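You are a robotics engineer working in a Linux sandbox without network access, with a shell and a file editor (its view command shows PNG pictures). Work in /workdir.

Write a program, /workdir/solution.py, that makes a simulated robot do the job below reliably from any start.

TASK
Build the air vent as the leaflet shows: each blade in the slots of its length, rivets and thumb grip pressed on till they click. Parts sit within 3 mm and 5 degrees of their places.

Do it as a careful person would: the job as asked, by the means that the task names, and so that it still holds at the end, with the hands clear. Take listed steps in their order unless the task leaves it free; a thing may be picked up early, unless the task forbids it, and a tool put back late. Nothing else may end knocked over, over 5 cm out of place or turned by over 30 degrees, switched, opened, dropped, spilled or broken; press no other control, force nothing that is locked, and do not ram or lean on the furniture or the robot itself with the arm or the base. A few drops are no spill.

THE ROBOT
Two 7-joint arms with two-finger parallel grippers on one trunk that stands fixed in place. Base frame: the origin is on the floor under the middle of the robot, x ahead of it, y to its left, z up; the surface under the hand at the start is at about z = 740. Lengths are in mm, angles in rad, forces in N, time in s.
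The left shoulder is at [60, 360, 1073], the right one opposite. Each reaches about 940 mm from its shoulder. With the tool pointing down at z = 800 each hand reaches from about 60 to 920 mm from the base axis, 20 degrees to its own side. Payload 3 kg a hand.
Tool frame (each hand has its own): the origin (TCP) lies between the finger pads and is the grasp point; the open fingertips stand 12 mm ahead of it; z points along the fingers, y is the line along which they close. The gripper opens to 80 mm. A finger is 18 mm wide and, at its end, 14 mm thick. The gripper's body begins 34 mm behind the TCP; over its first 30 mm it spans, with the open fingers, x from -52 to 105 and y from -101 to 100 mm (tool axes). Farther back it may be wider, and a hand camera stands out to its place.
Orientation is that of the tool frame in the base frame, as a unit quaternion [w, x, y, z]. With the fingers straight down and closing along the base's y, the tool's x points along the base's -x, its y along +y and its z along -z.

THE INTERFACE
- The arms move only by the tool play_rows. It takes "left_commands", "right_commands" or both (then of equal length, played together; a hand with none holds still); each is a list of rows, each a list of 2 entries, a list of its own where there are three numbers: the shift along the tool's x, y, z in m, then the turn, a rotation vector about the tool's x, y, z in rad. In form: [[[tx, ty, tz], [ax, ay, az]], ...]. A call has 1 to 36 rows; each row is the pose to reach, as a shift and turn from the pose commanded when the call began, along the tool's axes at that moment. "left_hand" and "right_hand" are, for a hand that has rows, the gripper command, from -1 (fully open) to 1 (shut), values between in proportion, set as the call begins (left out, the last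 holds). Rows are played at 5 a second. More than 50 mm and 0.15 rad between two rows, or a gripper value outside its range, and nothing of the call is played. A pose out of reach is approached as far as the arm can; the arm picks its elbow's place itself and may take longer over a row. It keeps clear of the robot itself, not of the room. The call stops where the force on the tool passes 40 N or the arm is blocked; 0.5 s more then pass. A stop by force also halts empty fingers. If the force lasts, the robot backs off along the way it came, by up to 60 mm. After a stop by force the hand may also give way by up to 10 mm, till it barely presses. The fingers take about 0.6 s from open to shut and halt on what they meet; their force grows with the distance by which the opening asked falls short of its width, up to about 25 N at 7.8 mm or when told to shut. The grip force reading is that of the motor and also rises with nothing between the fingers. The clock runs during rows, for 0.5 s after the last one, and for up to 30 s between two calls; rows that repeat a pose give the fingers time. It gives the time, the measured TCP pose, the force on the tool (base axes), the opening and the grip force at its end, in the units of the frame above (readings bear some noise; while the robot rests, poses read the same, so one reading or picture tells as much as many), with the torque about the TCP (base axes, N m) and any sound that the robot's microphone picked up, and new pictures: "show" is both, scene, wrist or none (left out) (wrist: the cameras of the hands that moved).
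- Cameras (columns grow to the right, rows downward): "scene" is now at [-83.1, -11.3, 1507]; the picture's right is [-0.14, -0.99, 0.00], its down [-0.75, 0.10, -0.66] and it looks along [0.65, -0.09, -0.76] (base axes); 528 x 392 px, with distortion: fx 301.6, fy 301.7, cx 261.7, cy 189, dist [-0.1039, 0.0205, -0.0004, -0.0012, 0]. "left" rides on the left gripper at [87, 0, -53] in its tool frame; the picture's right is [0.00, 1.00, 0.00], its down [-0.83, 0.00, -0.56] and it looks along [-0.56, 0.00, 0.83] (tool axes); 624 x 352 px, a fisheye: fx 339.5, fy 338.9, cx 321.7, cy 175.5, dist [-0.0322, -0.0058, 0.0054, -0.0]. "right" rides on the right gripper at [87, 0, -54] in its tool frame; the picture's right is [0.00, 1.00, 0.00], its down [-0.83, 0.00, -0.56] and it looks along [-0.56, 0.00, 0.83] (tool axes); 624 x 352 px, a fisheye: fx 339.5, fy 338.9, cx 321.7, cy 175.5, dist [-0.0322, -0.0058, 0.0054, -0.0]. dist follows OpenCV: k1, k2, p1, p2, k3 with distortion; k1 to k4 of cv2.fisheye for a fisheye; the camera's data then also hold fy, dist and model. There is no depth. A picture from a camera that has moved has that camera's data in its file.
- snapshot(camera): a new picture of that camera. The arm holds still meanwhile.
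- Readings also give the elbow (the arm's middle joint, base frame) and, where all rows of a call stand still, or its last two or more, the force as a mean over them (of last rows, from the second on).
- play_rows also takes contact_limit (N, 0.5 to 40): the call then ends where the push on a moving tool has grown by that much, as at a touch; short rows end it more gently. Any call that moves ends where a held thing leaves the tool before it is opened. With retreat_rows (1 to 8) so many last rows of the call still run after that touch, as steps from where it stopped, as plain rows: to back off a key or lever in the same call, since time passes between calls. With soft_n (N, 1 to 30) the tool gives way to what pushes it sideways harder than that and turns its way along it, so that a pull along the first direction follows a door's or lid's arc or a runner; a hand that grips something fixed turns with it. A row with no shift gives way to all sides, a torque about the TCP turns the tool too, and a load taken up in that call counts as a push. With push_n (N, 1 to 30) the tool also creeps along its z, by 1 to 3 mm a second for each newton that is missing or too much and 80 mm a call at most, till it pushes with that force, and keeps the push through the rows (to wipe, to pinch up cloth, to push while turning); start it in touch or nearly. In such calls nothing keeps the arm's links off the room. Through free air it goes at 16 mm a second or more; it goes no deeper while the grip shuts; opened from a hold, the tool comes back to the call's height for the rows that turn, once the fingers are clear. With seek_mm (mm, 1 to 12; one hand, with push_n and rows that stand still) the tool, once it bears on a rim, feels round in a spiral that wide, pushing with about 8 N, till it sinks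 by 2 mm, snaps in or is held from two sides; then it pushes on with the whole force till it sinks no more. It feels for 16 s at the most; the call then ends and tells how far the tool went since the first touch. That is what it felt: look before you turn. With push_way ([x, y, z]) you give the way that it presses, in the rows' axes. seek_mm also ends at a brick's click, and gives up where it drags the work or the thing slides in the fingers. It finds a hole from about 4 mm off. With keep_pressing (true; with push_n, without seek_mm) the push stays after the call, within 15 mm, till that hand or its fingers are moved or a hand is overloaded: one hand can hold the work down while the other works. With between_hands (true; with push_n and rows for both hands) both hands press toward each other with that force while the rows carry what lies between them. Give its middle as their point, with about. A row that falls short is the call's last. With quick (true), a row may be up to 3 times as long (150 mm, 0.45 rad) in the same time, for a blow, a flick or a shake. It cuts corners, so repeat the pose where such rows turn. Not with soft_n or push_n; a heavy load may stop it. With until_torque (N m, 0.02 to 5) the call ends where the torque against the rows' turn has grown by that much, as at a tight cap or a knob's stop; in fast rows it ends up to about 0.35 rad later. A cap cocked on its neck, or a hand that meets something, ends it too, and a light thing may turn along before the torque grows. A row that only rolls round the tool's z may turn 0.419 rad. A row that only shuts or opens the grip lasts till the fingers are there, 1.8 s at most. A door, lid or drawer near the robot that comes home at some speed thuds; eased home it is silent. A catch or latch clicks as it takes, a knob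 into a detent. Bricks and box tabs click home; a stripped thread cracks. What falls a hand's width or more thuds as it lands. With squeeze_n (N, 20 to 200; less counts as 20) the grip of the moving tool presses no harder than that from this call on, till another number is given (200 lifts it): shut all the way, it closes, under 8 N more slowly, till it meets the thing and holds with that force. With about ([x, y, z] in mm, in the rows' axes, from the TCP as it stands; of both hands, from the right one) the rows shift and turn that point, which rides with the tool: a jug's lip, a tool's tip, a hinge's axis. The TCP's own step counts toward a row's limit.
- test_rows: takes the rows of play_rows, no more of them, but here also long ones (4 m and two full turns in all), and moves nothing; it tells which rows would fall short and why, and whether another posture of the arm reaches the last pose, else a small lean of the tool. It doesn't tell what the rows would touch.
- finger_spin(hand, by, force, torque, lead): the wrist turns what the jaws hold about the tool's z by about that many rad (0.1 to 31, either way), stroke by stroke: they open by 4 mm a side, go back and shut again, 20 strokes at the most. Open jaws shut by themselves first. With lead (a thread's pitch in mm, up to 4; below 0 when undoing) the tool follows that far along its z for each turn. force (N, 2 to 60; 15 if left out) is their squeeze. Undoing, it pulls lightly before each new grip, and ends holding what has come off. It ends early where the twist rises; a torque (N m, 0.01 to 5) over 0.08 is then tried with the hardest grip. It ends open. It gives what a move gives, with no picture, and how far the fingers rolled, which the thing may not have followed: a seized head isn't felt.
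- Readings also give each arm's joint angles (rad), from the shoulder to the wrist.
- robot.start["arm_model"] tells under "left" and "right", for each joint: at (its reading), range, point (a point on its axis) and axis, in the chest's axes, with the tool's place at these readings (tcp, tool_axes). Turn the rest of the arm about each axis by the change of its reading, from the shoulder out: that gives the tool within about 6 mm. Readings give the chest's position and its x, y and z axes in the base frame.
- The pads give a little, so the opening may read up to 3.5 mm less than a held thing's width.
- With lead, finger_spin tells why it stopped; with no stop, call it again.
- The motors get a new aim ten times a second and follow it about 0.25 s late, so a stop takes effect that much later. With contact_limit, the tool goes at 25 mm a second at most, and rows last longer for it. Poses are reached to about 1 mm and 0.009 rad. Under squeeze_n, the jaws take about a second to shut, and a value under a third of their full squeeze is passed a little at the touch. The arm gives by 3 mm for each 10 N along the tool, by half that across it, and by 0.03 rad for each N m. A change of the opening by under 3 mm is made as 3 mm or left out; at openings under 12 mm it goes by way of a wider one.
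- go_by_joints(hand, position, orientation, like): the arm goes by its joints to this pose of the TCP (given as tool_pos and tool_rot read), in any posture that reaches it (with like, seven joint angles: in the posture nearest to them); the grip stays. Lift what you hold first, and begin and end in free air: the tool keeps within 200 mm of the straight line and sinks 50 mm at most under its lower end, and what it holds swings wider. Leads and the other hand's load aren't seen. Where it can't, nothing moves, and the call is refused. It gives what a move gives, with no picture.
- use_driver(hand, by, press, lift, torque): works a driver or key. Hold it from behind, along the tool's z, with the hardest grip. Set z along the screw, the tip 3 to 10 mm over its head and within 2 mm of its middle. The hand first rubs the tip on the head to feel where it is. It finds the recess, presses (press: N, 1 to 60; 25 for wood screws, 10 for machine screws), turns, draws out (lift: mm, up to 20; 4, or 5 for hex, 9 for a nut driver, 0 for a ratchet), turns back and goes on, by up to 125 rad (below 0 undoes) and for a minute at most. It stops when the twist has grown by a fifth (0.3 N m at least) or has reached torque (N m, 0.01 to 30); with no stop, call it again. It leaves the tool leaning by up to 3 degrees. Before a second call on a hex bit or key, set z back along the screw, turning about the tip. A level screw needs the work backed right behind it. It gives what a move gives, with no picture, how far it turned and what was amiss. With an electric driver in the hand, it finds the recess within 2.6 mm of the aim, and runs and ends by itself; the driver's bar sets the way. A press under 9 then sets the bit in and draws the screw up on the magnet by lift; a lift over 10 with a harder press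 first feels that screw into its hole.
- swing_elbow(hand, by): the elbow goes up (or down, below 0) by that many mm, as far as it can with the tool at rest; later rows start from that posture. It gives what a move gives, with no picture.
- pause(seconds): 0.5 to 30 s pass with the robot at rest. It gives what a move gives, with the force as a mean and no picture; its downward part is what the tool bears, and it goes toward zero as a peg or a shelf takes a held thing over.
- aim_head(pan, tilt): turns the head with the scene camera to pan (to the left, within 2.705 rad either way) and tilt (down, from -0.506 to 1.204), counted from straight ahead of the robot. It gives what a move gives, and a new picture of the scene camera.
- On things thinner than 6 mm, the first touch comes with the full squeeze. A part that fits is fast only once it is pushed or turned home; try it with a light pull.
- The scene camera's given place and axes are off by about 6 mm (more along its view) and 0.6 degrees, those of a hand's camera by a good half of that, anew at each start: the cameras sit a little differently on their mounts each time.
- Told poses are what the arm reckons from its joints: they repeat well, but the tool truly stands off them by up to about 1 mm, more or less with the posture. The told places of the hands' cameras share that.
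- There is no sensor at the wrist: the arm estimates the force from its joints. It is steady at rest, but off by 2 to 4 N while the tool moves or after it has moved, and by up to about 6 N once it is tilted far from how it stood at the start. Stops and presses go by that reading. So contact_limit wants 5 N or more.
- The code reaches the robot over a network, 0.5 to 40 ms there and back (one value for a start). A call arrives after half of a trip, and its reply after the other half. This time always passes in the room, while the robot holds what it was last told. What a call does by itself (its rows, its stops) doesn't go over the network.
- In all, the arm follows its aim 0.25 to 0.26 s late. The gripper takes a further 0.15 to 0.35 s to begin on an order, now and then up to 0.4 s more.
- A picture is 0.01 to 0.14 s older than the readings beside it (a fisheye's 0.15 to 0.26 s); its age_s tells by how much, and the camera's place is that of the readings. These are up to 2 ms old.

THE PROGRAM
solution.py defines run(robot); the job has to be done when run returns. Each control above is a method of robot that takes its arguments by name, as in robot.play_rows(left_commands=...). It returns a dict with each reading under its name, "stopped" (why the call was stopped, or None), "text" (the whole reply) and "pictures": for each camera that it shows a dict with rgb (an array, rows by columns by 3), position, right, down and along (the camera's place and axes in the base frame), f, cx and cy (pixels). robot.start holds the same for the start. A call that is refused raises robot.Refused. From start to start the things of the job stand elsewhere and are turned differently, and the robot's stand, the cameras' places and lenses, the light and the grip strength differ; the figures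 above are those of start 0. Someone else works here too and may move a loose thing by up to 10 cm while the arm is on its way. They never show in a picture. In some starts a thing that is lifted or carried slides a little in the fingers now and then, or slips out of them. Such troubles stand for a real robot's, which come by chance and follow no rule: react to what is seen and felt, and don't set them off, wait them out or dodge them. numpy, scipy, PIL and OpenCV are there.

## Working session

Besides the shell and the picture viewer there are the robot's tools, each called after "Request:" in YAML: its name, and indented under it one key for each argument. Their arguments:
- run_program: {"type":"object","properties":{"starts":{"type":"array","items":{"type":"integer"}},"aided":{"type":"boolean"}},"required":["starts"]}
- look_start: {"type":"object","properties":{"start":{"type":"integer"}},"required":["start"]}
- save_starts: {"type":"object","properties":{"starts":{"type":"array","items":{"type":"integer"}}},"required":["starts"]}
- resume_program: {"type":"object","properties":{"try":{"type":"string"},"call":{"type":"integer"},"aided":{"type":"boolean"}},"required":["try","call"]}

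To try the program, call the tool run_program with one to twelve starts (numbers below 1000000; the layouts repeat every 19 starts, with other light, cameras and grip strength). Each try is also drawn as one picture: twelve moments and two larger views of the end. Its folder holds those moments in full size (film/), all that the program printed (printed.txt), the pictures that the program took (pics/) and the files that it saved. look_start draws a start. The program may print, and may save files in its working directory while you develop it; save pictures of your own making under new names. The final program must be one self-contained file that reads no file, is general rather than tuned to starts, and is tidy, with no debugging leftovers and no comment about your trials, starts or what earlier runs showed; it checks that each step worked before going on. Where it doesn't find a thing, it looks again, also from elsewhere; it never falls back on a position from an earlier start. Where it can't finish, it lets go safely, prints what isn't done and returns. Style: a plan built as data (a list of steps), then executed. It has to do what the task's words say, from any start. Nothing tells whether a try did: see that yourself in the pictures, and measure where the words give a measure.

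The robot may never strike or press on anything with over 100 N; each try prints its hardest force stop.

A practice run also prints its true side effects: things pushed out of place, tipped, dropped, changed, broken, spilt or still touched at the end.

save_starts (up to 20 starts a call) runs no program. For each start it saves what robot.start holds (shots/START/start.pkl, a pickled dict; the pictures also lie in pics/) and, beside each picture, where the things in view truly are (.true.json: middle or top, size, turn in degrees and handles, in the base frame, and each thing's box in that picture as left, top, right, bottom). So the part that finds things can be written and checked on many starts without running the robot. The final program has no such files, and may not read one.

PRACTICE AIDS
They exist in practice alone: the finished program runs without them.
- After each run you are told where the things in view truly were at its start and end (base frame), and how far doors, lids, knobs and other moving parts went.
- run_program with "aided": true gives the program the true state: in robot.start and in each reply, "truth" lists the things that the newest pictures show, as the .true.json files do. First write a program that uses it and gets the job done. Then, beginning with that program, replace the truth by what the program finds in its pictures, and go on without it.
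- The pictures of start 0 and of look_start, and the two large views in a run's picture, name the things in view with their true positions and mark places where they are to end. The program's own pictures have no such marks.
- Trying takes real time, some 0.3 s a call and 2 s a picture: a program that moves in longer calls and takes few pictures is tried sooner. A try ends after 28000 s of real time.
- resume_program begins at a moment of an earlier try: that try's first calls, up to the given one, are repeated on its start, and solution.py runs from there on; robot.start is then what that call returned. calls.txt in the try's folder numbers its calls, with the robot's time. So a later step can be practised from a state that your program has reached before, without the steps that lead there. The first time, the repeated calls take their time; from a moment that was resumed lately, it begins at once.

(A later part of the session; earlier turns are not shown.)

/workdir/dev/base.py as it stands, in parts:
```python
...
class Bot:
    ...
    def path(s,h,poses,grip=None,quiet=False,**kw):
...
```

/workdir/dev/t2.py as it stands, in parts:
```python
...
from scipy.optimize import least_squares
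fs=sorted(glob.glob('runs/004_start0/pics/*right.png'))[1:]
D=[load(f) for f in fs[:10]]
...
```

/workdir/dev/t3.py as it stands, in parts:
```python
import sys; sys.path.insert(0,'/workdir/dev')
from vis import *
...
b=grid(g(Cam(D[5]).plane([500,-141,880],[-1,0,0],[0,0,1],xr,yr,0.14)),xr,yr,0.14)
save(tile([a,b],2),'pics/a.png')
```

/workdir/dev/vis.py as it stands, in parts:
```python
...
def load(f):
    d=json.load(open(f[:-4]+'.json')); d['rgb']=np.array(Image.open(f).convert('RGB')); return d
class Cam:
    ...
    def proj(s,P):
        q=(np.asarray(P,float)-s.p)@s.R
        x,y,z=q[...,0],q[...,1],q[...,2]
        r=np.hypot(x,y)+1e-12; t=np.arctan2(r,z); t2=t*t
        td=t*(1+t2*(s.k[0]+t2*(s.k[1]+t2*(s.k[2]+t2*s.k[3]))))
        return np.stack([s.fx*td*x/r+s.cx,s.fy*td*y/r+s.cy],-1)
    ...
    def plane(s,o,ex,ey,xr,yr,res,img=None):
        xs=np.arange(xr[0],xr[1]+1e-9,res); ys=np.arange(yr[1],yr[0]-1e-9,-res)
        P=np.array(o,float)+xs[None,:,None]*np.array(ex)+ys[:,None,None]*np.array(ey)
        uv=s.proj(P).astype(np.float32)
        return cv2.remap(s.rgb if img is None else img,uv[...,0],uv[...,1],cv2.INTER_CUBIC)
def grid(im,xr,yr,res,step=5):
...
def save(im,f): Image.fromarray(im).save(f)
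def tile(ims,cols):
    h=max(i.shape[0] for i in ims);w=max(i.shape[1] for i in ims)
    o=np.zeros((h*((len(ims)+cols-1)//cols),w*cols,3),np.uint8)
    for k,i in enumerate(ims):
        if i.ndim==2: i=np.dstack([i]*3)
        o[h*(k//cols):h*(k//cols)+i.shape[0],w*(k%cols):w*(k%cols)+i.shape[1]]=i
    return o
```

Request:
run_program:
  starts: [0]

```text
start 0: the program ran to its end; ended at 63 s after 60 calls; force stops 0; side effects: none; picture: runs/006_start0/film.png
truly, at the start (base frame, mm): vent frame middle [598.0, -62.0, 750.0], turned -80.0 degrees; black vent blade middle [530.0, 190.0, 758.0], turned -112.0 degrees; black vent blade middle [458.0, 219.0, 758.0], turned -112.0 degrees; black vent blade middle [579.0, 170.0, 758.0], turned -112.0 degrees; silver vent blade middle [506.0, 199.0, 760.0], turned -112.0 degrees; black vent blade middle [434.0, 229.0, 758.0], turned -112.0 degrees; black vent blade middle [555.0, 180.0, 758.0], turned -112.0 degrees; black vent blade middle [482.0, 209.0, 758.0], turned -112.0 degrees; keeper rail middle [324.0, -350.0, 744.0], turned 171.0 degrees; keeper rail middle [578.0, -278.0, 744.0], turned 126.0 degrees; push rivet middle [781.0, -373.0, 746.0], turned 31.0 degrees; push rivet middle [506.0, -379.0, 746.0], turned 79.0 degrees; push rivet middle [722.0, -284.0, 746.0], turned -70.0 degrees; push rivet middle [427.0, -264.0, 746.0], turned -108.0 degrees; red thumb grip middle [407.0, -90.0, 746.0], turned 100.0 degrees; blade rack middle [506.0, 199.0, 748.0], turned -112.0 degrees
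truly, at the end (base frame, mm): vent frame middle [598.0, -62.0, 750.0], turned -80.0 degrees; black vent blade middle [530.0, 190.0, 758.0], turned -112.0 degrees; black vent blade middle [458.0, 219.0, 758.0], turned -112.0 degrees; black vent blade middle [579.0, 170.0, 758.0], turned -112.0 degrees; silver vent blade middle [506.0, 199.0, 760.0], turned -112.0 degrees; black vent blade middle [434.0, 229.0, 758.0], turned -112.0 degrees; black vent blade middle [555.0, 180.0, 758.0], turned -112.0 degrees; black vent blade middle [482.0, 209.0, 758.0], turned -112.0 degrees; keeper rail middle [324.0, -350.0, 744.0], turned 171.0 degrees; keeper rail middle [578.0, -278.0, 744.0], turned 126.0 degrees; push rivet middle [781.0, -373.0, 746.0], turned 31.0 degrees; push rivet middle [506.0, -379.0, 746.0], turned 79.0 degrees; push rivet middle [722.0, -284.0, 746.0], turned -70.0 degrees; push rivet middle [427.0, -264.0, 746.0], turned -108.0 degrees; red thumb grip middle [407.0, -90.0, 746.0], turned 100.0 degrees; blade rack middle [506.0, 199.0, 748.0], turned -112.0 degrees
.7, 1.0] w 80.0 t 43.8
 turn .03
left [543.6 105.  839. ] err [-0.08  0.42 -0.27] [0. 0. 0.] F [-0.1, 1.4, 0.8] w 80.0 t 44.5
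 back
left [543.6 105.  836. ] err [-0.18  0.12  0.33] [0. 0. 2.] F [0.7, -0.8, 1.3] w 80.0 t 45.3
left [543.8 105.  836. ] err [-0.43  0.22  0.33] [0. 0. 2.] F [0.7, -0.8, 1.3] w 80.0 t 46.0
left [544.1 105.  836. ] err [0.22 0.02 0.33] [0. 0. 2.] F [-0.5, -0.8, 0.5] w 80.0 t 46.7
left [544.3 105.  836. ] err [-0.03  0.12  0.33] [0. 0. 2.] F [-0.5, -0.9, 0.5] w 80.0 t 47.5
left [544.6 105.  836. ] err [-0.28  0.12  0.33] [0. 0. 2.] F [-0.5, -0.9, 0.5] w 80.0 t 48.2
left [544.8 105.  836. ] err [-0.53  0.02  0.33] [0. 0. 2.] F [-0.5, -0.9, 0.5] w 80.0 t 48.9
left [545.1 105.  836. ] err [-0.78  0.02  0.33] [0. 0. 2.] F [-0.5, -0.8, 0.6] w 80.0 t 49.7
left [545.3 105.  836. ] err [-0.03  0.22  0.43] [0. 0. 2.] F [-1.7, -1.2, 1.0] w 80.0 t 50.4
left [545.6 105.  836. ] err [-0.28  0.12  0.33] [0. 0. 2.] F [-1.7, -1.3, 1.0] w 80.0 t 51.1
left [545.8 105.  836. ] err [-0.53  0.12  0.33] [0. 0. 2.] F [-1.7, -1.3, 1.0] w 80.0 t 51.9
left [546.1 105.  836. ] err [-0.78  0.12  0.33] [0. 0. 2.] F [-1.7, -1.3, 1.0] w 80.0 t 52.6
left [546.3 105.  836. ] err [-1.03  0.22  0.43] [0. 0. 2.] F [-1.7, -1.3, 1.0] w 80.0 t 53.3
left [546.6 105.  836. ] err [ 0.12 -0.18  0.43] [0. 0. 2.] F [-1.2, 0.8, 1.5] w 80.0 t 54.1
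left [546.6 105.  836. ] err [ 0.02 -0.28  0.33] [ 0.  0. -0.] F [-1.2, 0.7, 1.6] w 80.0 t 54.8
left [546.6 105.  836. ] err [ 0.02 -0.28  0.43] [ 0.  0. -2.] F [-1.3, 0.8, 1.6] w 80.0 t 55.5
left [546.6 105.  836. ] err [ 0.02 -0.28  0.43] [ 0.  0. -4.] F [-1.3, 0.8, 1.5] w 80.0 t 56.3
left [546.6 105.  836. ] err [ 0.02 -0.18  0.33] [0. 0. 2.] F [-1.9, -0.1, 1.6] w 80.0 t 57.0
left [546.6 105.  836. ] err [ 0.02 -0.18  0.43] [0. 0. 0.] F [-1.9, -0.1, 1.6] w 80.0 t 57.8
left [546.6 105.  836. ] err [ 0.02 -0.28  0.33] [ 0.  0. -2.] F [-1.9, -0.1, 1.6] w 80.0 t 58.5
left [546.6 105.  836. ] err [ 0.02 -0.18  0.33] [ 0.  0. -4.] F [-2.0, -0.1, 1.6] w 80.0 t 59.2
left [546.6 105.  836. ] err [ 0.02 -0.18  0.43] [ 0.  0. -6.] F [-2.0, -0.1, 1.5] w 80.0 t 60.0
left [546.6 105.  836. ] err [ 0.02 -0.18  0.33] [0. 0. 2.] F [-1.7, -0.4, 1.8] w 80.0 t 60.7
left [546.6 105.  836. ] err [ 0.02 -0.18  0.43] [ 0.  0. -2.] F [-1.7, -0.5, 1.7] w 80.0 t 61.4
left [546.6 105.  836. ] err [ 0.02 -0.18  0.43] [ 0.  0. -4.] F [-1.8, -0.5, 1.8] w 80.0 t 62.2
left [546.6 105.  836. ] err [ 0.02 -0.18  0.43] [ 0.  0. -6.] F [-1.7, -0.4, 1.7] w 80.0 t 62.9
```

```bash
cd /workdir; cat runs/006_start0/printed.txt | sed -e 's/ F .*//' | paste -sd'\n' | awk '/^ /{printf "%s: ",$0;next}{print}' | sed 's/left //'
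```

```text
right [ 450. -400. 1050.] err [-0.7  0.1  0.1] [ 2. -2.  0.]
[516.4  72.4 824.9] err [ 0.16 -0.57  0.18] [ 2. -1. -1.]
[516.4  72.4 824.9] err [ 0.16 -0.07  0.28] [ 2. -1.  6.]
 down 10, 5/row: [516.4  72.4 814.9] err [0.06 0.03 0.38] [ 2. -1.  6.]
 down 10, 1/row: [516.4  72.4 804.9] err [ 0.26 -0.07  0.58] [ 2. -1.  6.]
 up 3: [516.4  72.4 807.9] err [ 0.16 -0.17 -0.62] [ 2. -1.  6.]
 turn .03: [516.4  72.4 807.9] err [ 0.06 -0.07  0.38] [ 2. -1.  1.]
 back: [516.4  72.4 804.9] err [ 0.46 -0.27  0.38] [ 2. -1.  3.]
[537.6 149.5 892.8] err [-0.39  0.57  0.5 ] [ 2. -4. -0.]
[537.6 149.5 892.8] err [-0.19  0.37  0.  ] [ 2. -4. -4.]
 down 10, 5/row: [537.6 149.5 882.8] err [0.11 0.07 0.  ] [ 2. -4. -4.]
 down 10, 1/row: [537.6 149.5 872.8] err [0.21 0.07 0.1 ] [ 2. -4. -4.]
 up 3: [537.6 149.5 875.8] err [ 0.21 -0.03  0.2 ] [ 2. -4. -4.]
 turn .03: [537.6 149.5 875.8] err [0.21 0.17 0.2 ] [ 2. -4. -4.]
 back: [537.6 149.5 872.8] err [-0.19  0.17 -0.4 ] [ 2. -4. -2.]
[505.2 152.2 917.9] err [ 0.07 -0.31  0.2 ] [-1. -2. -5.]
[505.2 152.2 917.9] err [ 0.17 -0.21  0.2 ] [-0. -4. -1.]
 down 10, 5/row: [505.2 152.2 907.9] err [-0.63  0.09 -0.1 ] [-1. -2. -1.]
 down 10, 1/row: [505.2 152.2 897.9] err [-0.43 -0.41 -0.  ] [-1. -2. -1.]
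 up 3: [505.2 152.2 900.9] err [-0.03 -0.31 -0.2 ] [-0. -4. -1.]
 turn .03: [505.2 152.2 900.9] err [-0.03 -0.31 -0.2 ] [-0. -4.  3.]
 back: [505.2 152.2 897.9] err [-0.13  0.59  0.2 ] [-0. -4. -3.]
[542.9  44.  907.6] err [-0.29 -0.53 -0.56] [6. 4. 2.]
[542.9  44.  907.6] err [-0.39 -0.03 -0.16] [ 3.  1. -2.]
 down 10, 5/row: [542.9  44.  897.6] err [-0.19 -0.13  0.54] [ 3.  1. -2.]
 down 10, 1/row: [542.9  44.  887.6] err [-0.09 -0.33  0.54] [ 3.  1. -2.]
 up 3: [542.9  44.  890.6] err [-0.09 -0.33  0.04] [ 3.  1. -2.]
 turn .03: [542.9  44.  890.6] err [ 0.01 -0.33  0.04] [ 3.  1. -0.]
 back: [542.9  44.  887.6] err [ 0.11  0.37 -0.46] [ 1.  2. -4.]
[543.6 105.  856. ] err [-0.08  0.22  0.33] [-2. -2.  2.]
[543.6 105.  856. ] err [-0.28  0.12  0.03] [ 0.  0. -0.]
 down 10, 5/row: [543.6 105.  846. ] err [-0.58  0.22  0.03] [ 0.  2. -0.]
 down 10, 1/row: [543.6 105.  836. ] err [-0.28  0.22  0.23] [ 0.  0. -0.]
 up 3: [543.6 105.  839. ] err [-0.08  0.32 -0.17] [ 0.  0. -0.]
 turn .03: [543.6 105.  839. ] err [-0.08  0.42 -0.27] [0. 0. 0.]
 back: [543.6 105.  836. ] err [-0.18  0.12  0.33] [0. 0. 2.]
[543.8 105.  836. ] err [-0.43  0.22  0.33] [0. 0. 2.]
[544.1 105.  836. ] err [0.22 0.02 0.33] [0. 0. 2.]
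[544.3 105.  836. ] err [-0.03  0.12  0.33] [0. 0. 2.]
[544.6 105.  836. ] err [-0.28  0.12  0.33] [0. 0. 2.]
[544.8 105.  836. ] err [-0.53  0.02  0.33] [0. 0. 2.]
[545.1 105.  836. ] err [-0.78  0.02  0.33] [0. 0. 2.]
[545.3 105.  836. ] err [-0.03  0.22  0.43] [0. 0. 2.]
[545.6 105.  836. ] err [-0.28  0.12  0.33] [0. 0. 2.]
[545.8 105.  836. ] err [-0.53  0.12  0.33] [0. 0. 2.]
[546.1 105.  836. ] err [-0.78  0.12  0.33] [0. 0. 2.]
[546.3 105.  836. ] err [-1.03  0.22  0.43] [0. 0. 2.]
[546.6 105.  836. ] err [ 0.12 -0.18  0.43] [0. 0. 2.]
[546.6 105.  836. ] err [ 0.02 -0.28  0.33] [ 0.  0. -0.]
[546.6 105.  836. ] err [ 0.02 -0.28  0.43] [ 0.  0. -2.]
[546.6 105.  836. ] err [ 0.02 -0.28  0.43] [ 0.  0. -4.]
[546.6 105.  836. ] err [ 0.02 -0.18  0.33] [0. 0. 2.]
[546.6 105.  836. ] err [ 0.02 -0.18  0.43] [0. 0. 0.]
[546.6 105.  836. ] err [ 0.02 -0.28  0.33] [ 0.  0. -2.]
[546.6 105.  836. ] err [ 0.02 -0.18  0.33] [ 0.  0. -4.]
[546.6 105.  836. ] err [ 0.02 -0.18  0.43] [ 0.  0. -6.]
[546.6 105.  836. ] err [ 0.02 -0.18  0.33] [0. 0. 2.]
[546.6 105.  836. ] err [ 0.02 -0.18  0.43] [ 0.  0. -2.]
[546.6 105.  836. ] err [ 0.02 -0.18  0.43] [ 0.  0. -4.]
[546.6 105.  836. ] err [ 0.02 -0.18  0.43] [ 0.  0. -6.]
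```

```bash
cd /workdir; cat >> dev/vis.py <<'E'
from scipy.optimize import least_squares
from scipy.ndimage import map_coordinates, gaussian_filter
def seg(a,b,out,step=2.0,trim=0.8):
    a=np.array(a,float);b=np.array(b,float);L=np.linalg.norm(b-a)
    return a,b,np.array(out,float),trim
def sample(segs,counts=None,step=2.0):
    P=[];T=[];O=[];cs=[]
    for i,(a,b,o,trim) in enumerate(segs):
        L=np.linalg.norm(b-a); n=counts[i] if counts is not None else max(1,int(round((L-2*trim)/step)))
        cs.append(n); t=(b-a)/L
        s=trim+(np.arange(n)+.5)/n*(L-2*trim)
        P.append(a+s[:,None]*t);T.append(np.tile(t,(n,1)));O.append(np.tile(o,(n,1)))
    return np.vstack(P),np.vstack(T),np.vstack(O),cs
def circle(c,r,sign,n=12,u=(1,0,0),v=(0,1,0)):
    c=np.array(c,float);u=np.array(u,float);v=np.array(v,float);o=[]
    for k in range(n):
        a=2*np.pi*k/n; d=np.cos(a)*u+np.sin(a)*v; t=-np.sin(a)*u+np.cos(a)*v
        o.append((c+r*d-0.1*t,c+r*d+0.1*t,sign*d,0.))
    return o
def measure(cam,img,P,T,O,rng,minc=3.,signed=True):
    uv=cam.proj(P); t=cam.proj(P+0.1*T)-uv; t/=np.linalg.norm(t,axis=1,keepdims=True)+1e-12
    n=np.stack([-t[:,1],t[:,0]],1); o=cam.proj(P+0.1*O)-uv
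    n*=np.sign((n*o).sum(1)+1e-12)[:,None]
    s=np.arange(-rng-1,rng+1.01,0.25)
    v=0
    for k in(-1,0,1):
        q=uv[:,None,:]+s[None,:,None]*n[:,None,:]+k*t[:,None,:]
        v=v+map_coordinates(img,[q[...,1],q[...,0]],order=1,mode='nearest')/3
    g=(v[:,:-4]-v[:,4:]); ss=s[2:-2]
    if not signed: g=abs(g)
    pk=(g[:,1:-1]>=g[:,:-2])&(g[:,1:-1]>g[:,2:])
    sc=np.where(pk,g[:,1:-1]*np.exp(-0.5*(ss[1:-1]/rng)**2),-1)
    i=sc.argmax(1)+1; r=np.arange(len(P))
    a,b,c=g[r,i-1],g[r,i],g[r,i+1]
    d=ss[i]+0.25*np.clip(0.5*(a-c)/(a-2*b+c-1e-9),-1,1)
    H,W=img.shape
    ok=(sc.max(1)>0)&(b>minc)&(uv[:,0]>3)&(uv[:,0]<W-4)&(uv[:,1]>3)&(uv[:,1]<H-4)
    return uv+d[:,None]*n,n,ok,b
def fingermask(uv):
    return (uv[:,1]>262)&(abs(abs(uv[:,0]-312)-190)<85)
E
cat > dev/t4.py <<'E'
import sys; sys.path.insert(0,'/workdir/dev')
from vis import *
np.set_printoptions(suppress=True,linewidth=200,precision=3)
fs=sorted(glob.glob('runs/004_start0/pics/*right.png'))[1:]
D=[load(f) for f in fs[:10]]
G=[gaussian_filter(d['rgb'].astype(float).mean(2),0.6) for d in D]
names='a slope yin yout aout slotw slotend pitch hx hy hr fa fy fz'.split()
g0=np.array([72.5,0.2,76,83,91,5,82,20,81.5,74,3,96,89,-14])
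def model(g):
    a,k,yin,yout,aout,sw,se,pt,hx,hy,hr,fa,fy,fz=g; S=[];tag=[]
    def add(s,t): S.extend(s); tag.extend([t]*len(s))
    for s in(-1,1):
        ys=[-yin]+[y*pt+e*sw/2 for y in range(-3,4) for e in(-1,1)]+[yin]
        for y0,y1 in zip(ys[::2],ys[1::2]): add([seg([s*(a+k*y0),y0,0],[s*(a+k*y1),y1,0],[-s,0,0],trim=1.5)],'in')
        for j in range(-3,4):
            y=j*pt
            for e in(-1,1): add([seg([s*(a+k*y),y+e*sw/2,0],[s*(se+k*y),y+e*sw/2,0],[0,-e,0],trim=1.5)],'slot')
            add([seg([s*(se+k*y),y-sw/2,0],[s*(se+k*y),y+sw/2,0],[-s,0,0],trim=1)],'end')
        for e in(-1,1): add(circle([s*(hx+k*e*hy),e*hy,0],hr,-1),'hole')
        add([seg([-(a+k*s*yin),s*yin,0],[(a+k*s*yin),s*yin,0],[0,-s,0],trim=3)],'yin')
        add([seg([-(aout+k*s*yout),s*yout,0],[(aout+k*s*yout),s*yout,0],[0,s,0],trim=3)],'yout')
        add([seg([s*(aout-k*yout),-yout,0],[s*(aout+k*yout),yout,0],[s,0,0],trim=3)],'aout')
        add([seg([-(fa+k*s*fy),s*fy,fz],[(fa+k*s*fy),s*fy,fz],[0,s,0],trim=3)],'fy')
        add([seg([s*(fa-k*fy),-fy,fz],[s*(fa+k*fy),fy,fz],[s,0,0],trim=3)],'fa')
    return S,tag
S,tag=model(g0); _,_,_,cnt=sample(S); tags=np.repeat(tag,cnt)
NV=len(D)
def unpack(x): return x[:6],x[6:10],x[10:10+len(g0)],x[10+len(g0):].reshape(NV,3)
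def world(x,i):
    c,f,g,e=unpack(x); P,T,O,_=sample(model(g)[0],cnt); R=Rot.from_rotvec([0,0,f[3]]).as_matrix()
    return P@R.T+f[:3],T@R.T,O@R.T
x=np.r_[np.zeros(6),598,-62,756,np.radians(-80),g0,np.zeros(NV*3)]
x[0]=-2
def cams(x):
    c,f,g,e=unpack(x); C=[Cam(d,c[:3],c[3:]) for d in D]
    for k,cc in enumerate(C): cc.p=cc.p+e[k]
    return C
for it,rng in enumerate((12,8,5,3,2,2)):
    P,T,O=world(x,0); M=[]
    for cam,im in zip(cams(x),G):
        q,n,ok,b=measure(cam,im,P,T,O,rng); ok&=~fingermask(q)
        v=cam.p-P; hv=(v*O).sum(1)/v[:,2]
        ok&=~(np.isin(tags,['fa','fy'])&(hv<-0.25))
        ok&=~(np.isin(tags,['aout','yout'])&(hv>-0.55))
        if it<2: ok&=np.isin(tags,['fa','fy','aout','yout','hole'])
        M.append((q,n,ok))
    def res(x):
        P,_,_=world(x,0); c,f,g,e=unpack(x)
        return np.concatenate([((cam.proj(P[ok])-q[ok])*n[ok]).sum(1) for cam,(q,n,ok) in zip(cams(x),M)]+[e.ravel()*3,(g-g0)*(30 if it<2 else 0.1),[(g[7]-20)*300]])
    o=least_squares(res,x,loss='soft_l1',f_scale=0.4,max_nfev=8); x=o.x
    print(it,np.median(abs(o.fun)),len(o.fun))
c,f,g,e=unpack(x); print(c[:3],c[3:]*1000,f[:3],np.degrees(f[3])); print(dict(zip(names,g.round(2).tolist()))); print(e.T)
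import pickle; pickle.dump((c,f,e),open('dev/cal0.pkl','wb'))
C=cams(x); R=Rot.from_rotvec([0,0,f[3]]).as_matrix()
ims=[]
for i,(sx,y) in ((5,(1,50)),(6,(1,-40)),(8,(-1,-40)),(9,(1,0))):
    xr=(-20,20);yr=(-40,40)
    ims.append(grid(C[i].plane(f[:3]+R@[sx*(80+0.2*y),y,0],sx*R[:,0],R[:,1],xr,yr,0.1),xr,yr,0.1))
save(tile(ims,4),'pics/a.png')
E
time python3 dev/t4.py
```

```text
0 4.289694439252765 1122
1 3.3362117395823647 930
2 0.8080620388977975 2274
3 0.27932844252222805 3317
4 0.24471341393999432 3543
5 0.23925239743447613 3573
[ 0.557 -0.521 -1.113] [ 0.868  7.848 -6.277] [597.606 -61.742 754.064] -79.48921564818978
{'a': 71.96, 'slope': 0.2, 'yin': 75.89, 'yout': 82.89, 'aout': 90.09, 'slotw': 4.61, 'slotend': 81.08, 'pitch': 20.01, 'hx': 80.92, 'hy': 73.83, 'hr': 2.84, 'fa': 96.22, 'fy': 89.44, 'fz': -12.36}
[[-0.376 -1.089  1.866  0.469  0.771  0.135 -0.142 -1.197 -0.862 -0.008]
 [ 0.61   0.791  0.935  0.451 -0.64  -4.225 -0.532  0.6    0.533 -0.817]
 [ 0.084 -0.262  2.519 -0.034  0.642  0.503 -0.003 -0.492 -0.103 -0.913]]
real	0m5.820s
user	0m7.538s
sys	0m0.177s
```

View /workdir/pics/a.png

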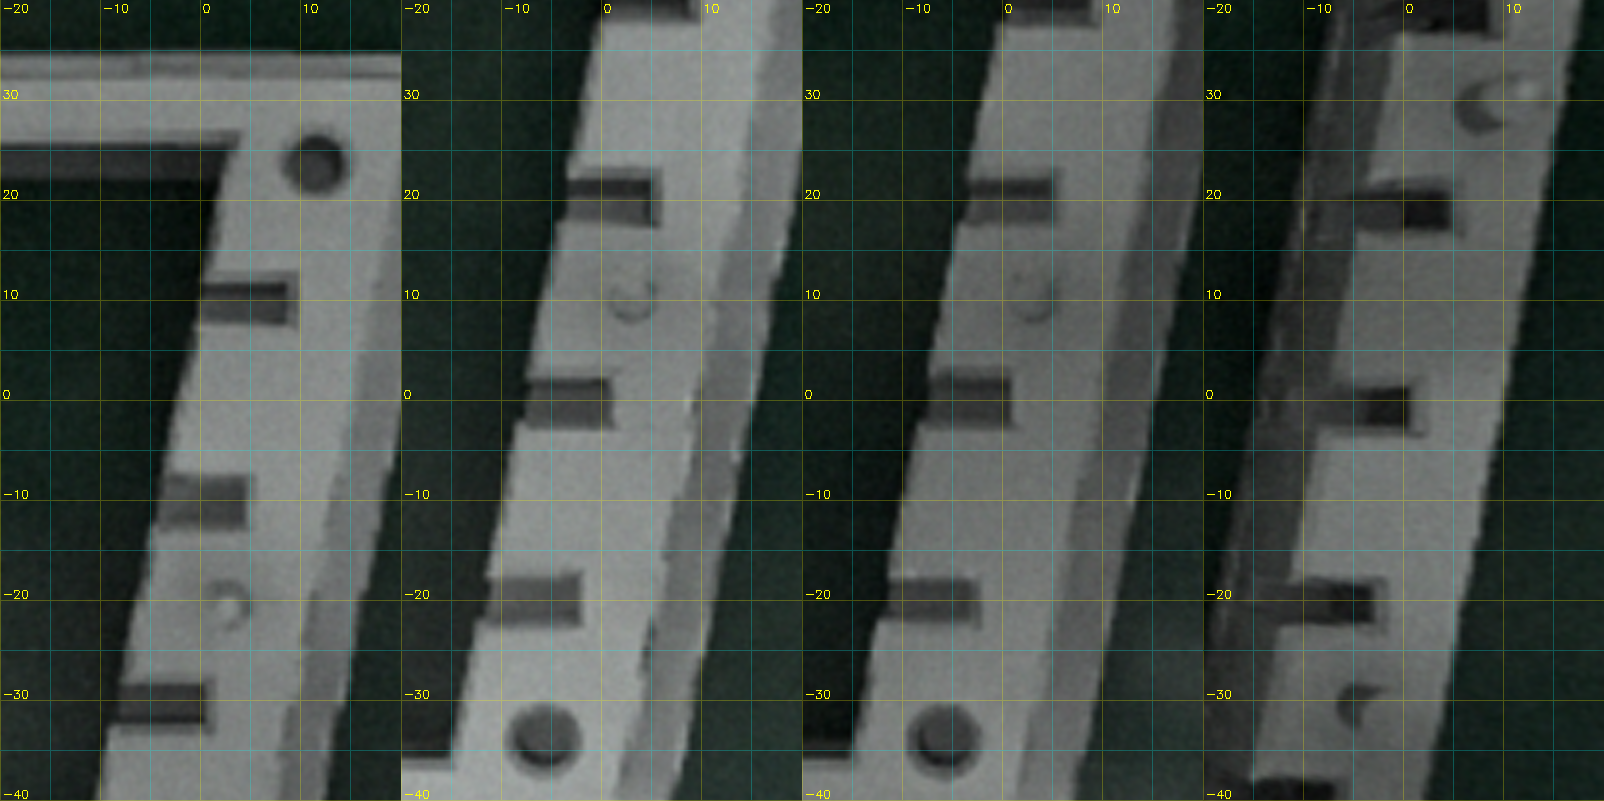

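```bash
cd /workdir; sed -i 's/^g0=.*/g0=np.array([72,0.2,76,83,90,4.8,81.3,20,81,74,2.9,96,89,-12])/; s/598,-62,756,np.radians(-80)/597.6,-61.7,754,np.radians(-79.5)/; s/^x\[0\]=-2/x[:6]=[0,0,-1,0,0.008,-0.006]/; s/enumerate((12,8,5,3,2,2))/enumerate((10,6,4,3,2,2,2))/; s/max_nfev=8/max_nfev=25/; s/if it<2: ok&=/if it<1: ok\&=/' dev/t4.py; cat >> dev/t4.py <<'E'
P,T,O=world(x,0)
for i,(d,(q,n,ok)) in enumerate(zip(D,M)):
    def r(y): return ((Cam(d,y[:3],y[3:]).proj(P[ok])-q[ok])*n[ok]).sum(1)
    o=least_squares(r,c,loss='soft_l1',f_scale=0.4)
    print(i,ok.sum(),o.x[:3].round(2),(o.x[3:]*1000).round(1),np.median(abs(o.fun)).round(3),d['age_s'],d['position'])
E
python3 dev/t4.py
```

```text
0 0.20340639867503463 1170
1 0.23228134211681073 3905
2 0.22331670737218265 3834
3 0.2250082499768033 3837
4 0.22419371582832182 3829
5 0.22418054089287406 3829
6 0.22432105337814479 3829
[ 1.564 -0.211 -1.534] [-0.45   6.551  1.596] [598.538 -61.637 754.269] -79.9756249666524
{'a': 72.05, 'slope': 0.2, 'yin': 76.02, 'yout': 83.19, 'aout': 90.27, 'slotw': 4.52, 'slotend': 81.12, 'pitch': 20.0, 'hx': 81.02, 'hy': 73.94, 'hr': 2.86, 'fa': 96.36, 'fy': 89.51, 'fz': -12.23}
[[-0.036  0.039  0.015  0.478  0.929 -0.653 -0.224 -0.067  0.204 -0.108]
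 [-0.001 -0.004  0.264  0.353 -0.101 -0.056 -1.215 -0.269  0.228  0.031]
 [ 0.024 -0.299  0.282 -0.032  0.708  0.158 -0.053 -0.548 -0.296  0.092]]
0 362 [ 1.5   0.46 -1.63] [2.5 6.8 1.3] 0.241 0.21 [566.5, -62.4, 967.1]
1 399 [ 0.89  0.17 -1.26] [1.3 9.2 0.8] 0.168 0.195 [578.9, -87.4, 968.6]
2 441 [ 1.7  -0.34 -1.59] [-1.9  5.8 -3.6] 0.258 0.213 [604.9, -92.9, 967.2]
3 413 [ 2.66  0.22 -1.49] [0.9 4.4 3. ] 0.172 0.204 [573.9, -42.7, 968.7]
4 430 [ 2.85  0.38 -2.08] [0.5 4.8 5.3] 0.255 0.222 [591.0, -31.2, 967.3]
5 318 [ 1.56 -1.13 -1.85] [-3.5  7.2 -0.8] 0.249 0.21 [649.7, -139.8, 884.4]
6 361 [ 0.76 -0.74 -1.81] [-1.   4.2  2. ] 0.219 0.206 [559.8, -144.9, 884.4]
7 317 [ 1.1  -0.48 -1.13] [-0.8  7.9  0.5] 0.191 0.194 [609.1, -2.2, 884.3]
8 400 [ 1.57  0.03 -1.39] [-1.1  8.1  3.3] 0.199 0.205 [532.9, 1.2, 884.9]
9 343 [ 1.6  -0.33 -1.7 ] [-1.4  5.1  3. ] 0.146 0.209 [598.9, -71.0, 858.3]
```

```bash
cd /workdir; cat > dev/t5.py <<'E'
import sys; sys.path.insert(0,'/workdir/dev')
from vis import *
fs=sorted(glob.glob('runs/004_start0/pics/*right.png'))[1:]
m=np.mean([load(f)['rgb'].astype(float) for f in fs],0)
a=m[255:352,100:215]; b=m[255:352,420:535]
d=load(sorted(glob.glob('runs/005_start0/pics/*right.png'))[-1])['rgb'].astype(float)[255:352,260:375]
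f=lambda a:cv2.resize((255*np.clip(a/110,0,1)**0.8).astype(np.uint8),None,fx=5,fy=5,interpolation=cv2.INTER_CUBIC)
save(tile([f(a),f(b),f(d)],3),'pics/a.png')
E
python3 dev/t5.py
```

```text
(no output)
```

View /workdir/pics/a.png

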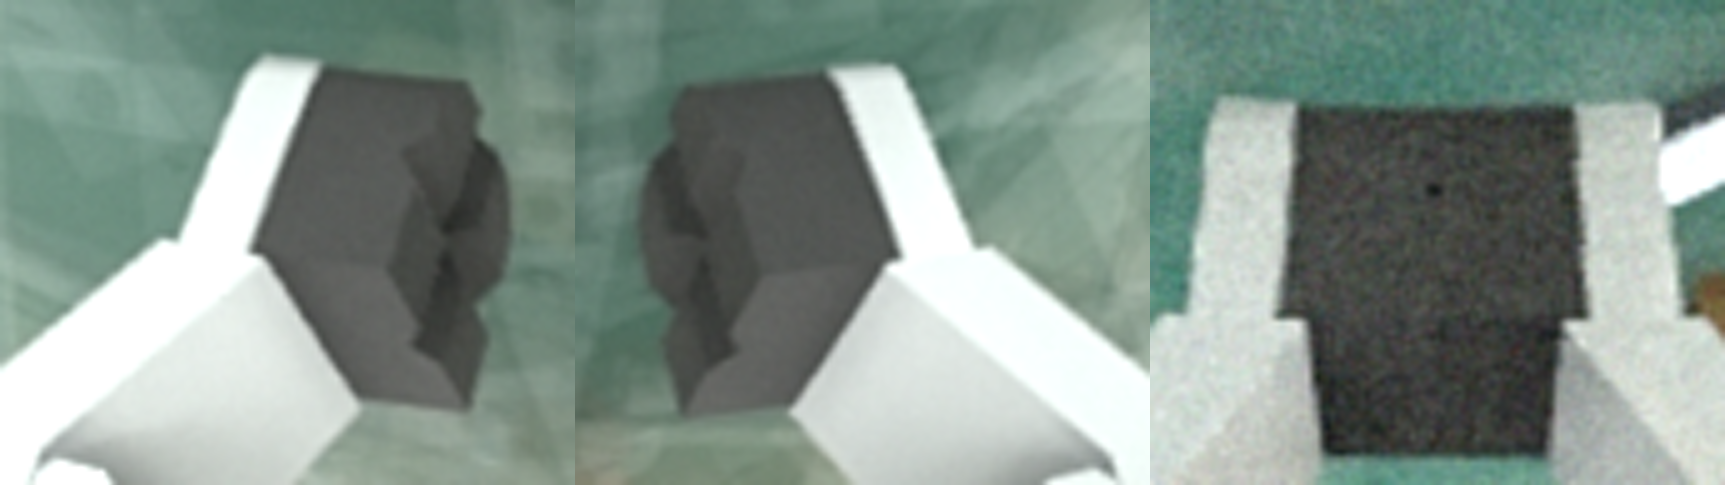

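```bash
cd /workdir; cat > dev/t6.py <<'E'
import sys,pickle; sys.path.insert(0,'/workdir/dev')
from vis import *
np.set_printoptions(suppress=True,linewidth=200,precision=2)
def quat_R(q): return Rot.from_quat([q[1],q[2],q[3],q[0]]).as_matrix()
ims=[]
for s in range(12):
    st=pickle.load(open(f'shots/{s}/start.pkl','rb'))
    for h in('left','right'):
        d=st['pictures'][h]; c=Cam(d); R=quat_R(st[h+'_tool_rot']); p=np.array(st[h+'_tool_pos'])
        Rc=R.T@c.R; nom=np.array([[0,-.8264,-.563],[1,0,0],[0,-.563,.8264]])
        if s<6: print(s,h,R.T@(c.p-p),Rot.from_matrix(nom.T@Rc).as_rotvec()*1000,d['f'],d['fy'],d['cx'],d['cy'],np.round(d['dist']*100,2),d['rgb'].shape)
        if h=='left':
            im=cv2.resize(d['rgb'][250:],None,fx=3,fy=3,interpolation=cv2.INTER_CUBIC); im=(255*(im/255.)**0.7).astype(np.uint8)
            for sy in(-1,1):
                for P in([9,sy*49,12],[9,sy*54,12],[9,sy*49,-4],[-9,sy*49,-4],[9,sy*40,12]):
                    u=c.proj(p+R@P); cv2.circle(im,(int((u[0]+.5)*3),int((u[1]-250+.5)*3)),2,(255,0,0),-1)
            ims.append(np.hstack([im[:,330:660],im[:,1230:1600]]))
save(tile(ims[:6],2),'pics/a.png')
E
python3 dev/t6.py
```

```text
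0 left [ 85.9   -0.33 -52.9 ] [-0.94  0.06 -1.28] 339.5 338.9 321.7 175.5 [-3.22 -0.58  0.54 -0.  ] (352, 624, 3)
0 right [ 86.9  -0.4 -53.8] [ 0.5  -0.29 -1.89] 339.5 338.9 321.7 175.5 [-3.22 -0.58  0.54 -0.  ] (352, 624, 3)
1 left [ 85.5  -0.4 -52.5] [ 1.   -0.41 -0.29] 339.5 338.9 321.7 175.5 [-3.22 -0.58  0.54 -0.  ] (352, 624, 3)
1 right [ 86.7  -0.7 -53.8] [1.36 0.09 0.46] 339.5 338.9 321.7 175.5 [-3.22 -0.58  0.54 -0.  ] (352, 624, 3)
2 left [ 85.8   -0.67 -52.9 ] [ 1.64  0.5  -0.59] 339.5 338.9 321.7 175.5 [-3.22 -0.58  0.54 -0.  ] (352, 624, 3)
2 right [ 87.3  -0.7 -53.3] [ 2.   -0.4   0.97] 339.5 338.9 321.7 175.5 [-3.22 -0.58  0.54 -0.  ] (352, 624, 3)
3 left [ 85.7  -0.3 -52.9] [1.86 0.84 0.54] 339.5 338.9 321.7 175.5 [-3.22 -0.58  0.54 -0.  ] (352, 624, 3)
3 right [ 87.2  -0.8 -53.6] [1.86 1.31 0.52] 339.5 338.9 321.7 175.5 [-3.22 -0.58  0.54 -0.  ] (352, 624, 3)
4 left [ 85.5  -0.4 -53. ] [1.08 0.4  0.67] 339.5 338.9 321.7 175.5 [-3.22 -0.58  0.54 -0.  ] (352, 624, 3)
4 right [ 86.81  -0.7  -53.63] [-0.7   0.26  1.11] 339.5 338.9 321.7 175.5 [-3.22 -0.58  0.54 -0.  ] (352, 624, 3)
5 left [ 86.    -0.37 -52.9 ] [ 1.97 -0.44  1.65] 339.5 338.9 321.7 175.5 [-3.22 -0.58  0.54 -0.  ] (352, 624, 3)
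5 right [ 87.   -0.7 -53.7] [ 1.08 -0.48  1.39] 339.5 338.9 321.7 175.5 [-3.22 -0.58  0.54 -0.  ] (352, 624, 3)
```

View /workdir/pics/a.png

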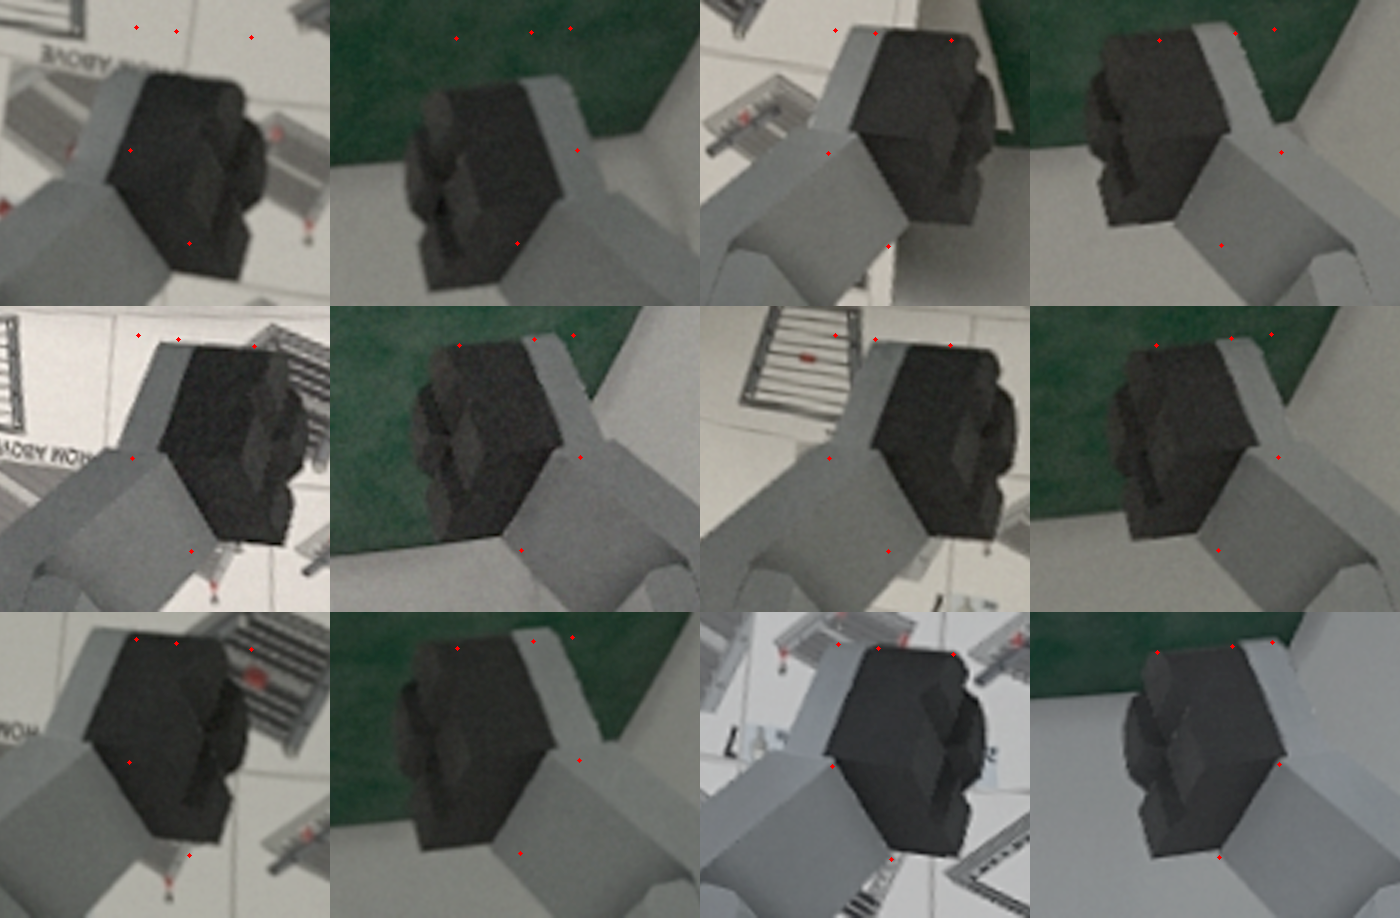

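```bash
cd /workdir; cat > dev/t7.py <<'E'
import sys,pickle; sys.path.insert(0,'/workdir/dev')
from vis import *
np.set_printoptions(suppress=True,linewidth=200,precision=2)
NOM=np.array([[0,-.8264,-.563],[1,0,0],[0,-.563,.8264]])
def toolcam(d,c):
    e=dict(d); e.update(position=[86.6,0,-53.4],right=NOM[:,0],down=NOM[:,1],along=NOM[:,2]); return Cam(e,c[:3],c[3:])
names='xh y1 y2 zt xm sy0 sy1 iy0 iy1'.split()
g0=np.array([8.7,8.5,13.2,-4,8.8,14.5,23,8.5,17])
def model(g,w=80):
    xh,y1,y2,zt,xm,sy0,sy1,iy0,iy1=g; S=[];tag=[];h=w/2
    for s in(-1,1):
        S+=[seg([xh,s*(h+y1),zt],[xh,s*(h+y1),12],[0,-s,0],trim=1.5),seg([xh,s*(h+y1),zt],[-xh,s*(h+y1),zt],[0,-s,0],trim=2),
            seg([xh,s*(h+1),12],[xh,s*(h+y1),12],[0,0,1],trim=1),seg([xm,s*(h+y1),12],[xm,s*(h+y2),12],[0,0,1],trim=1),
            seg([xm,s*(h+y2),zt],[xm,s*(h+y2),12],[0,s,0],trim=1.5),seg([-xh,s*(h+1),zt],[-xh,s*(h+y1),zt],[-1,0,0],trim=1.5)]
        tag+=[1,2,3,4,5,6]
    return S,tag
S,tag=model(g0); P,T,O,cnt=sample(S,step=1.); tags=np.repeat(tag,cnt); signed=tags<3
D=[];
for s in range(19):
    st=pickle.load(open(f'shots/{s}/start.pkl','rb')); D+=[st['pictures'][h] for h in('left','right')]
G=[gaussian_filter(np.log(d['rgb'].astype(float).mean(2)+15)*60,0.7) for d in D]
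C=np.zeros((len(D),6))
for i,(d,im) in enumerate(zip(D,G)):
    cam=toolcam(d,C[i]); best=(-1e9,)
    gy,gx=np.gradient(gaussian_filter(im,0.8))
    cs=np.array([[a,b,c] for a in np.arange(-6,6.1,.5) for b in np.arange(-7,7.1,.5) for c in np.arange(-6,6.1,1)])
    uv=cam.proj(P); t=cam.proj(P+.1*T)-uv; t/=np.linalg.norm(t,axis=1)[:,None]; n=np.stack([-t[:,1],t[:,0]],1); n*=np.sign((n*(cam.proj(P+.1*O)-uv)).sum(1))[:,None]
    q=np.round(cam.proj(P[None]-(cs@NOM.T)[:,None])).astype(int); u=q[...,0].clip(0,623); v=q[...,1].clip(0,351)
    g=-(gx[v,u]*n[:,0]+gy[v,u]*n[:,1]); sc=np.where(signed,np.clip(g,-8,8),0.5*np.clip(abs(g),0,8)).sum(1)
    C[i,:3]=cs[sc.argmax()]
g=g0.copy(); W=np.array([.4,.4,.4,200,200,200])*0.3
for it,rng in enumerate((3,2,2,1.5,1.5)):
    P,T,O,_=sample(model(g)[0],cnt); M=[]
    for c,d,im in zip(C,D,G):
        cam=toolcam(d,c); q,n,ok,b=measure(cam,im,P,T,O,rng); q2,n2,ok2,b2=measure(cam,im,P,T,O,rng,6,False)
        M.append((np.where(signed[:,None],q,q2),n,np.where(signed,ok,ok2)))
    for rep in range(3):
        # Schur-style step
        A=np.zeros((len(g),len(g)));bb=np.zeros(len(g));keep=[]
        for c,d,(q,n,ok) in zip(C,D,M):
            def r(y): return ((toolcam(d,y[:6]).proj(sample(model(y[6:])[0],cnt)[0][ok])-q[ok])*n[ok]).sum(1)
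            y=np.r_[c,g]; r0=r(y); J=np.stack([(r(y+1e-4*e)-r0)/1e-4 for e in np.eye(len(y))],1); w=1/(1+(r0/.4)**2)*0.2
            H=J.T@(J*w[:,None]); b=J.T@(r0*w); H[:6,:6]+=np.diag(W**2); b[:6]+=W**2*c
            Hi=np.linalg.inv(H[:6,:6]); A+=H[6:,6:]-H[6:,:6]@Hi@H[:6,6:]; bb+=b[6:]-H[6:,:6]@Hi@b[:6]; keep.append((Hi,H[:6,6:],b[:6],np.median(abs(r0))))
        dg=-np.linalg.solve(A+1e-3*np.eye(len(g)),bb); g+=dg
        for i,(Hi,B,b,_) in enumerate(keep): C[i]-=Hi@(b+B@dg)
    print(dict(zip(names[:5],g.round(2).tolist())),np.median([k[3] for k in keep]),max(k[3] for k in keep))
Cs=C*[1,1,1,1000,1000,1000]
print(Cs[:6]); print('mean',Cs.mean(0),'sd',Cs.std(0),'max',abs(Cs).max(0))
P,T,O,_=sample(model(g)[0],cnt)
for t in range(1,7):
    rr=np.concatenate([((toolcam(d,c).proj(P)-q)*n).sum(1)[ok&(tags==t)] for c,d,(q,n,ok) in zip(C,D,M)]); print(t,len(rr),np.median(rr).round(2),np.median(abs(rr)).round(2))
E
time python3 dev/t7.py
```

```text
{'xh': 9.46, 'y1': 8.59, 'y2': 13.52, 'zt': -3.47, 'xm': 9.39} 0.18469534630086668 0.38692342530114365
{'xh': 9.47, 'y1': 8.6, 'y2': 13.58, 'zt': -3.46, 'xm': 9.34} 0.16409431878058672 0.3228373097165494
{'xh': 9.47, 'y1': 8.59, 'y2': 13.65, 'zt': -3.47, 'xm': 9.24} 0.16757629428363327 0.2856523562241935
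{'xh': 9.46, 'y1': 8.59, 'y2': 13.67, 'zt': -3.48, 'xm': 9.21} 0.16326917195580182 0.24657339095947867
{'xh': 9.46, 'y1': 8.59, 'y2': 13.69, 'zt': -3.48, 'xm': 9.18} 0.16305902332803232 0.2513280431125803
[[ 2.08 -2.79  3.36  1.4  -3.87 -5.65]
 [ 1.23 -1.34  0.17  1.91  3.21 -2.43]
 [ 1.33  0.35 -6.67  0.86  1.36  4.12]
 [-1.89  0.48 -1.43  0.05  1.36 -1.96]
 [-0.9  -0.07 -3.69  0.61 -0.06  4.73]
 [-0.06  4.03 -0.37 -0.14  2.4  -1.99]]
mean [ 0.62 -0.74  0.47  1.04  1.02  0.13] sd [1.97 2.45 3.42 1.22 2.63 3.33] max [5.14 7.13 6.67 3.55 6.15 6.34]
1 961 0.0 0.19
2 947 -0.0 0.09
3 67 0.1 0.47
4 44 -0.02 0.52
5 727 -0.0 0.24
6 284 0.0 0.19
real	0m6.149s
user	0m5.825s
sys	0m0.512s
```

```bash
cd /workdir; sed -i "s/^names=.*/names='xh y1 y2 zt xm tip iy0 iy1'.split()/; s/^g0=.*/g0=np.array([9,8.6,13.6,-3.5,9,13.3,0,0,0])/; s/xh,y1,y2,zt,xm,sy0,sy1,iy0,iy1=g/xh,y1,y2,zt,xm,tip,sy1,iy0,iy1=g/; s/,12\]/,tip]/g; s/names\[:5\]/names[:6]/; s/enumerate((3,2,2,1.5,1.5))/enumerate((4,3,2,2,1.5,1.5))/" dev/t7.py; cat >> dev/t7.py <<'E'
ims=[]
for i in (0,1,2,5):
    c=toolcam(D[i],C[i]); im=cv2.resize(D[i]['rgb'][245:],None,fx=4,fy=4,interpolation=cv2.INTER_CUBIC); im=(255*(im/255.)**0.7).astype(np.uint8)
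    for u in c.proj(P): cv2.circle(im,(int((u[0]+.5)*4),int((u[1]-245+.5)*4)),1,(255,0,0),-1)
    ims.append(np.hstack([im[:,520:880],im[:,1700:2060]]))
save(tile(ims,2),'pics/a.png')
E
python3 dev/t7.py
```

```text
{'xh': 9.4, 'y1': 8.24, 'y2': 13.24, 'zt': -4.62, 'xm': 9.2, 'tip': 11.58} 0.17778948375542322 0.4675380886437085
{'xh': 9.4, 'y1': 8.25, 'y2': 13.31, 'zt': -4.62, 'xm': 9.12, 'tip': 11.69} 0.17000209652651993 0.28650896861434794
{'xh': 9.4, 'y1': 8.25, 'y2': 13.36, 'zt': -4.62, 'xm': 9.05, 'tip': 11.71} 0.16655988620019527 0.24872986920977677
{'xh': 9.4, 'y1': 8.25, 'y2': 13.39, 'zt': -4.62, 'xm': 9.01, 'tip': 11.74} 0.16710155008361705 0.24637581516630375
{'xh': 9.4, 'y1': 8.25, 'y2': 13.36, 'zt': -4.62, 'xm': 9.04, 'tip': 11.71} 0.16657607632752303 0.23055488971726878
{'xh': 9.4, 'y1': 8.25, 'y2': 13.35, 'zt': -4.62, 'xm': 9.06, 'tip': 11.68} 0.16410141692751767 0.21881015151460748
[[ 2.02 -1.87  3.06  0.86 -3.56 -5.94]
 [ 1.23 -0.41 -0.15  1.76  3.13 -2.49]
 [ 1.33  1.27 -6.94  0.76  1.44  4.47]
 [-1.91  1.41 -1.72 -0.03  1.8  -1.79]
 [-0.86  0.87 -3.99  0.76 -0.47  4.42]
 [ 0.05  4.98 -0.68 -0.09  1.82 -0.96]]
mean [0.63 0.21 0.14 0.84 1.02 0.32] sd [1.95 2.42 3.37 1.27 2.83 3.08] max [5.05 5.95 6.94 3.81 6.61 6.04]
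1 1010 -0.0 0.19
2 1020 -0.0 0.09
3 53 0.05 0.71
4 27 0.15 0.86
5 779 0.01 0.27
6 352 0.0 0.19
```

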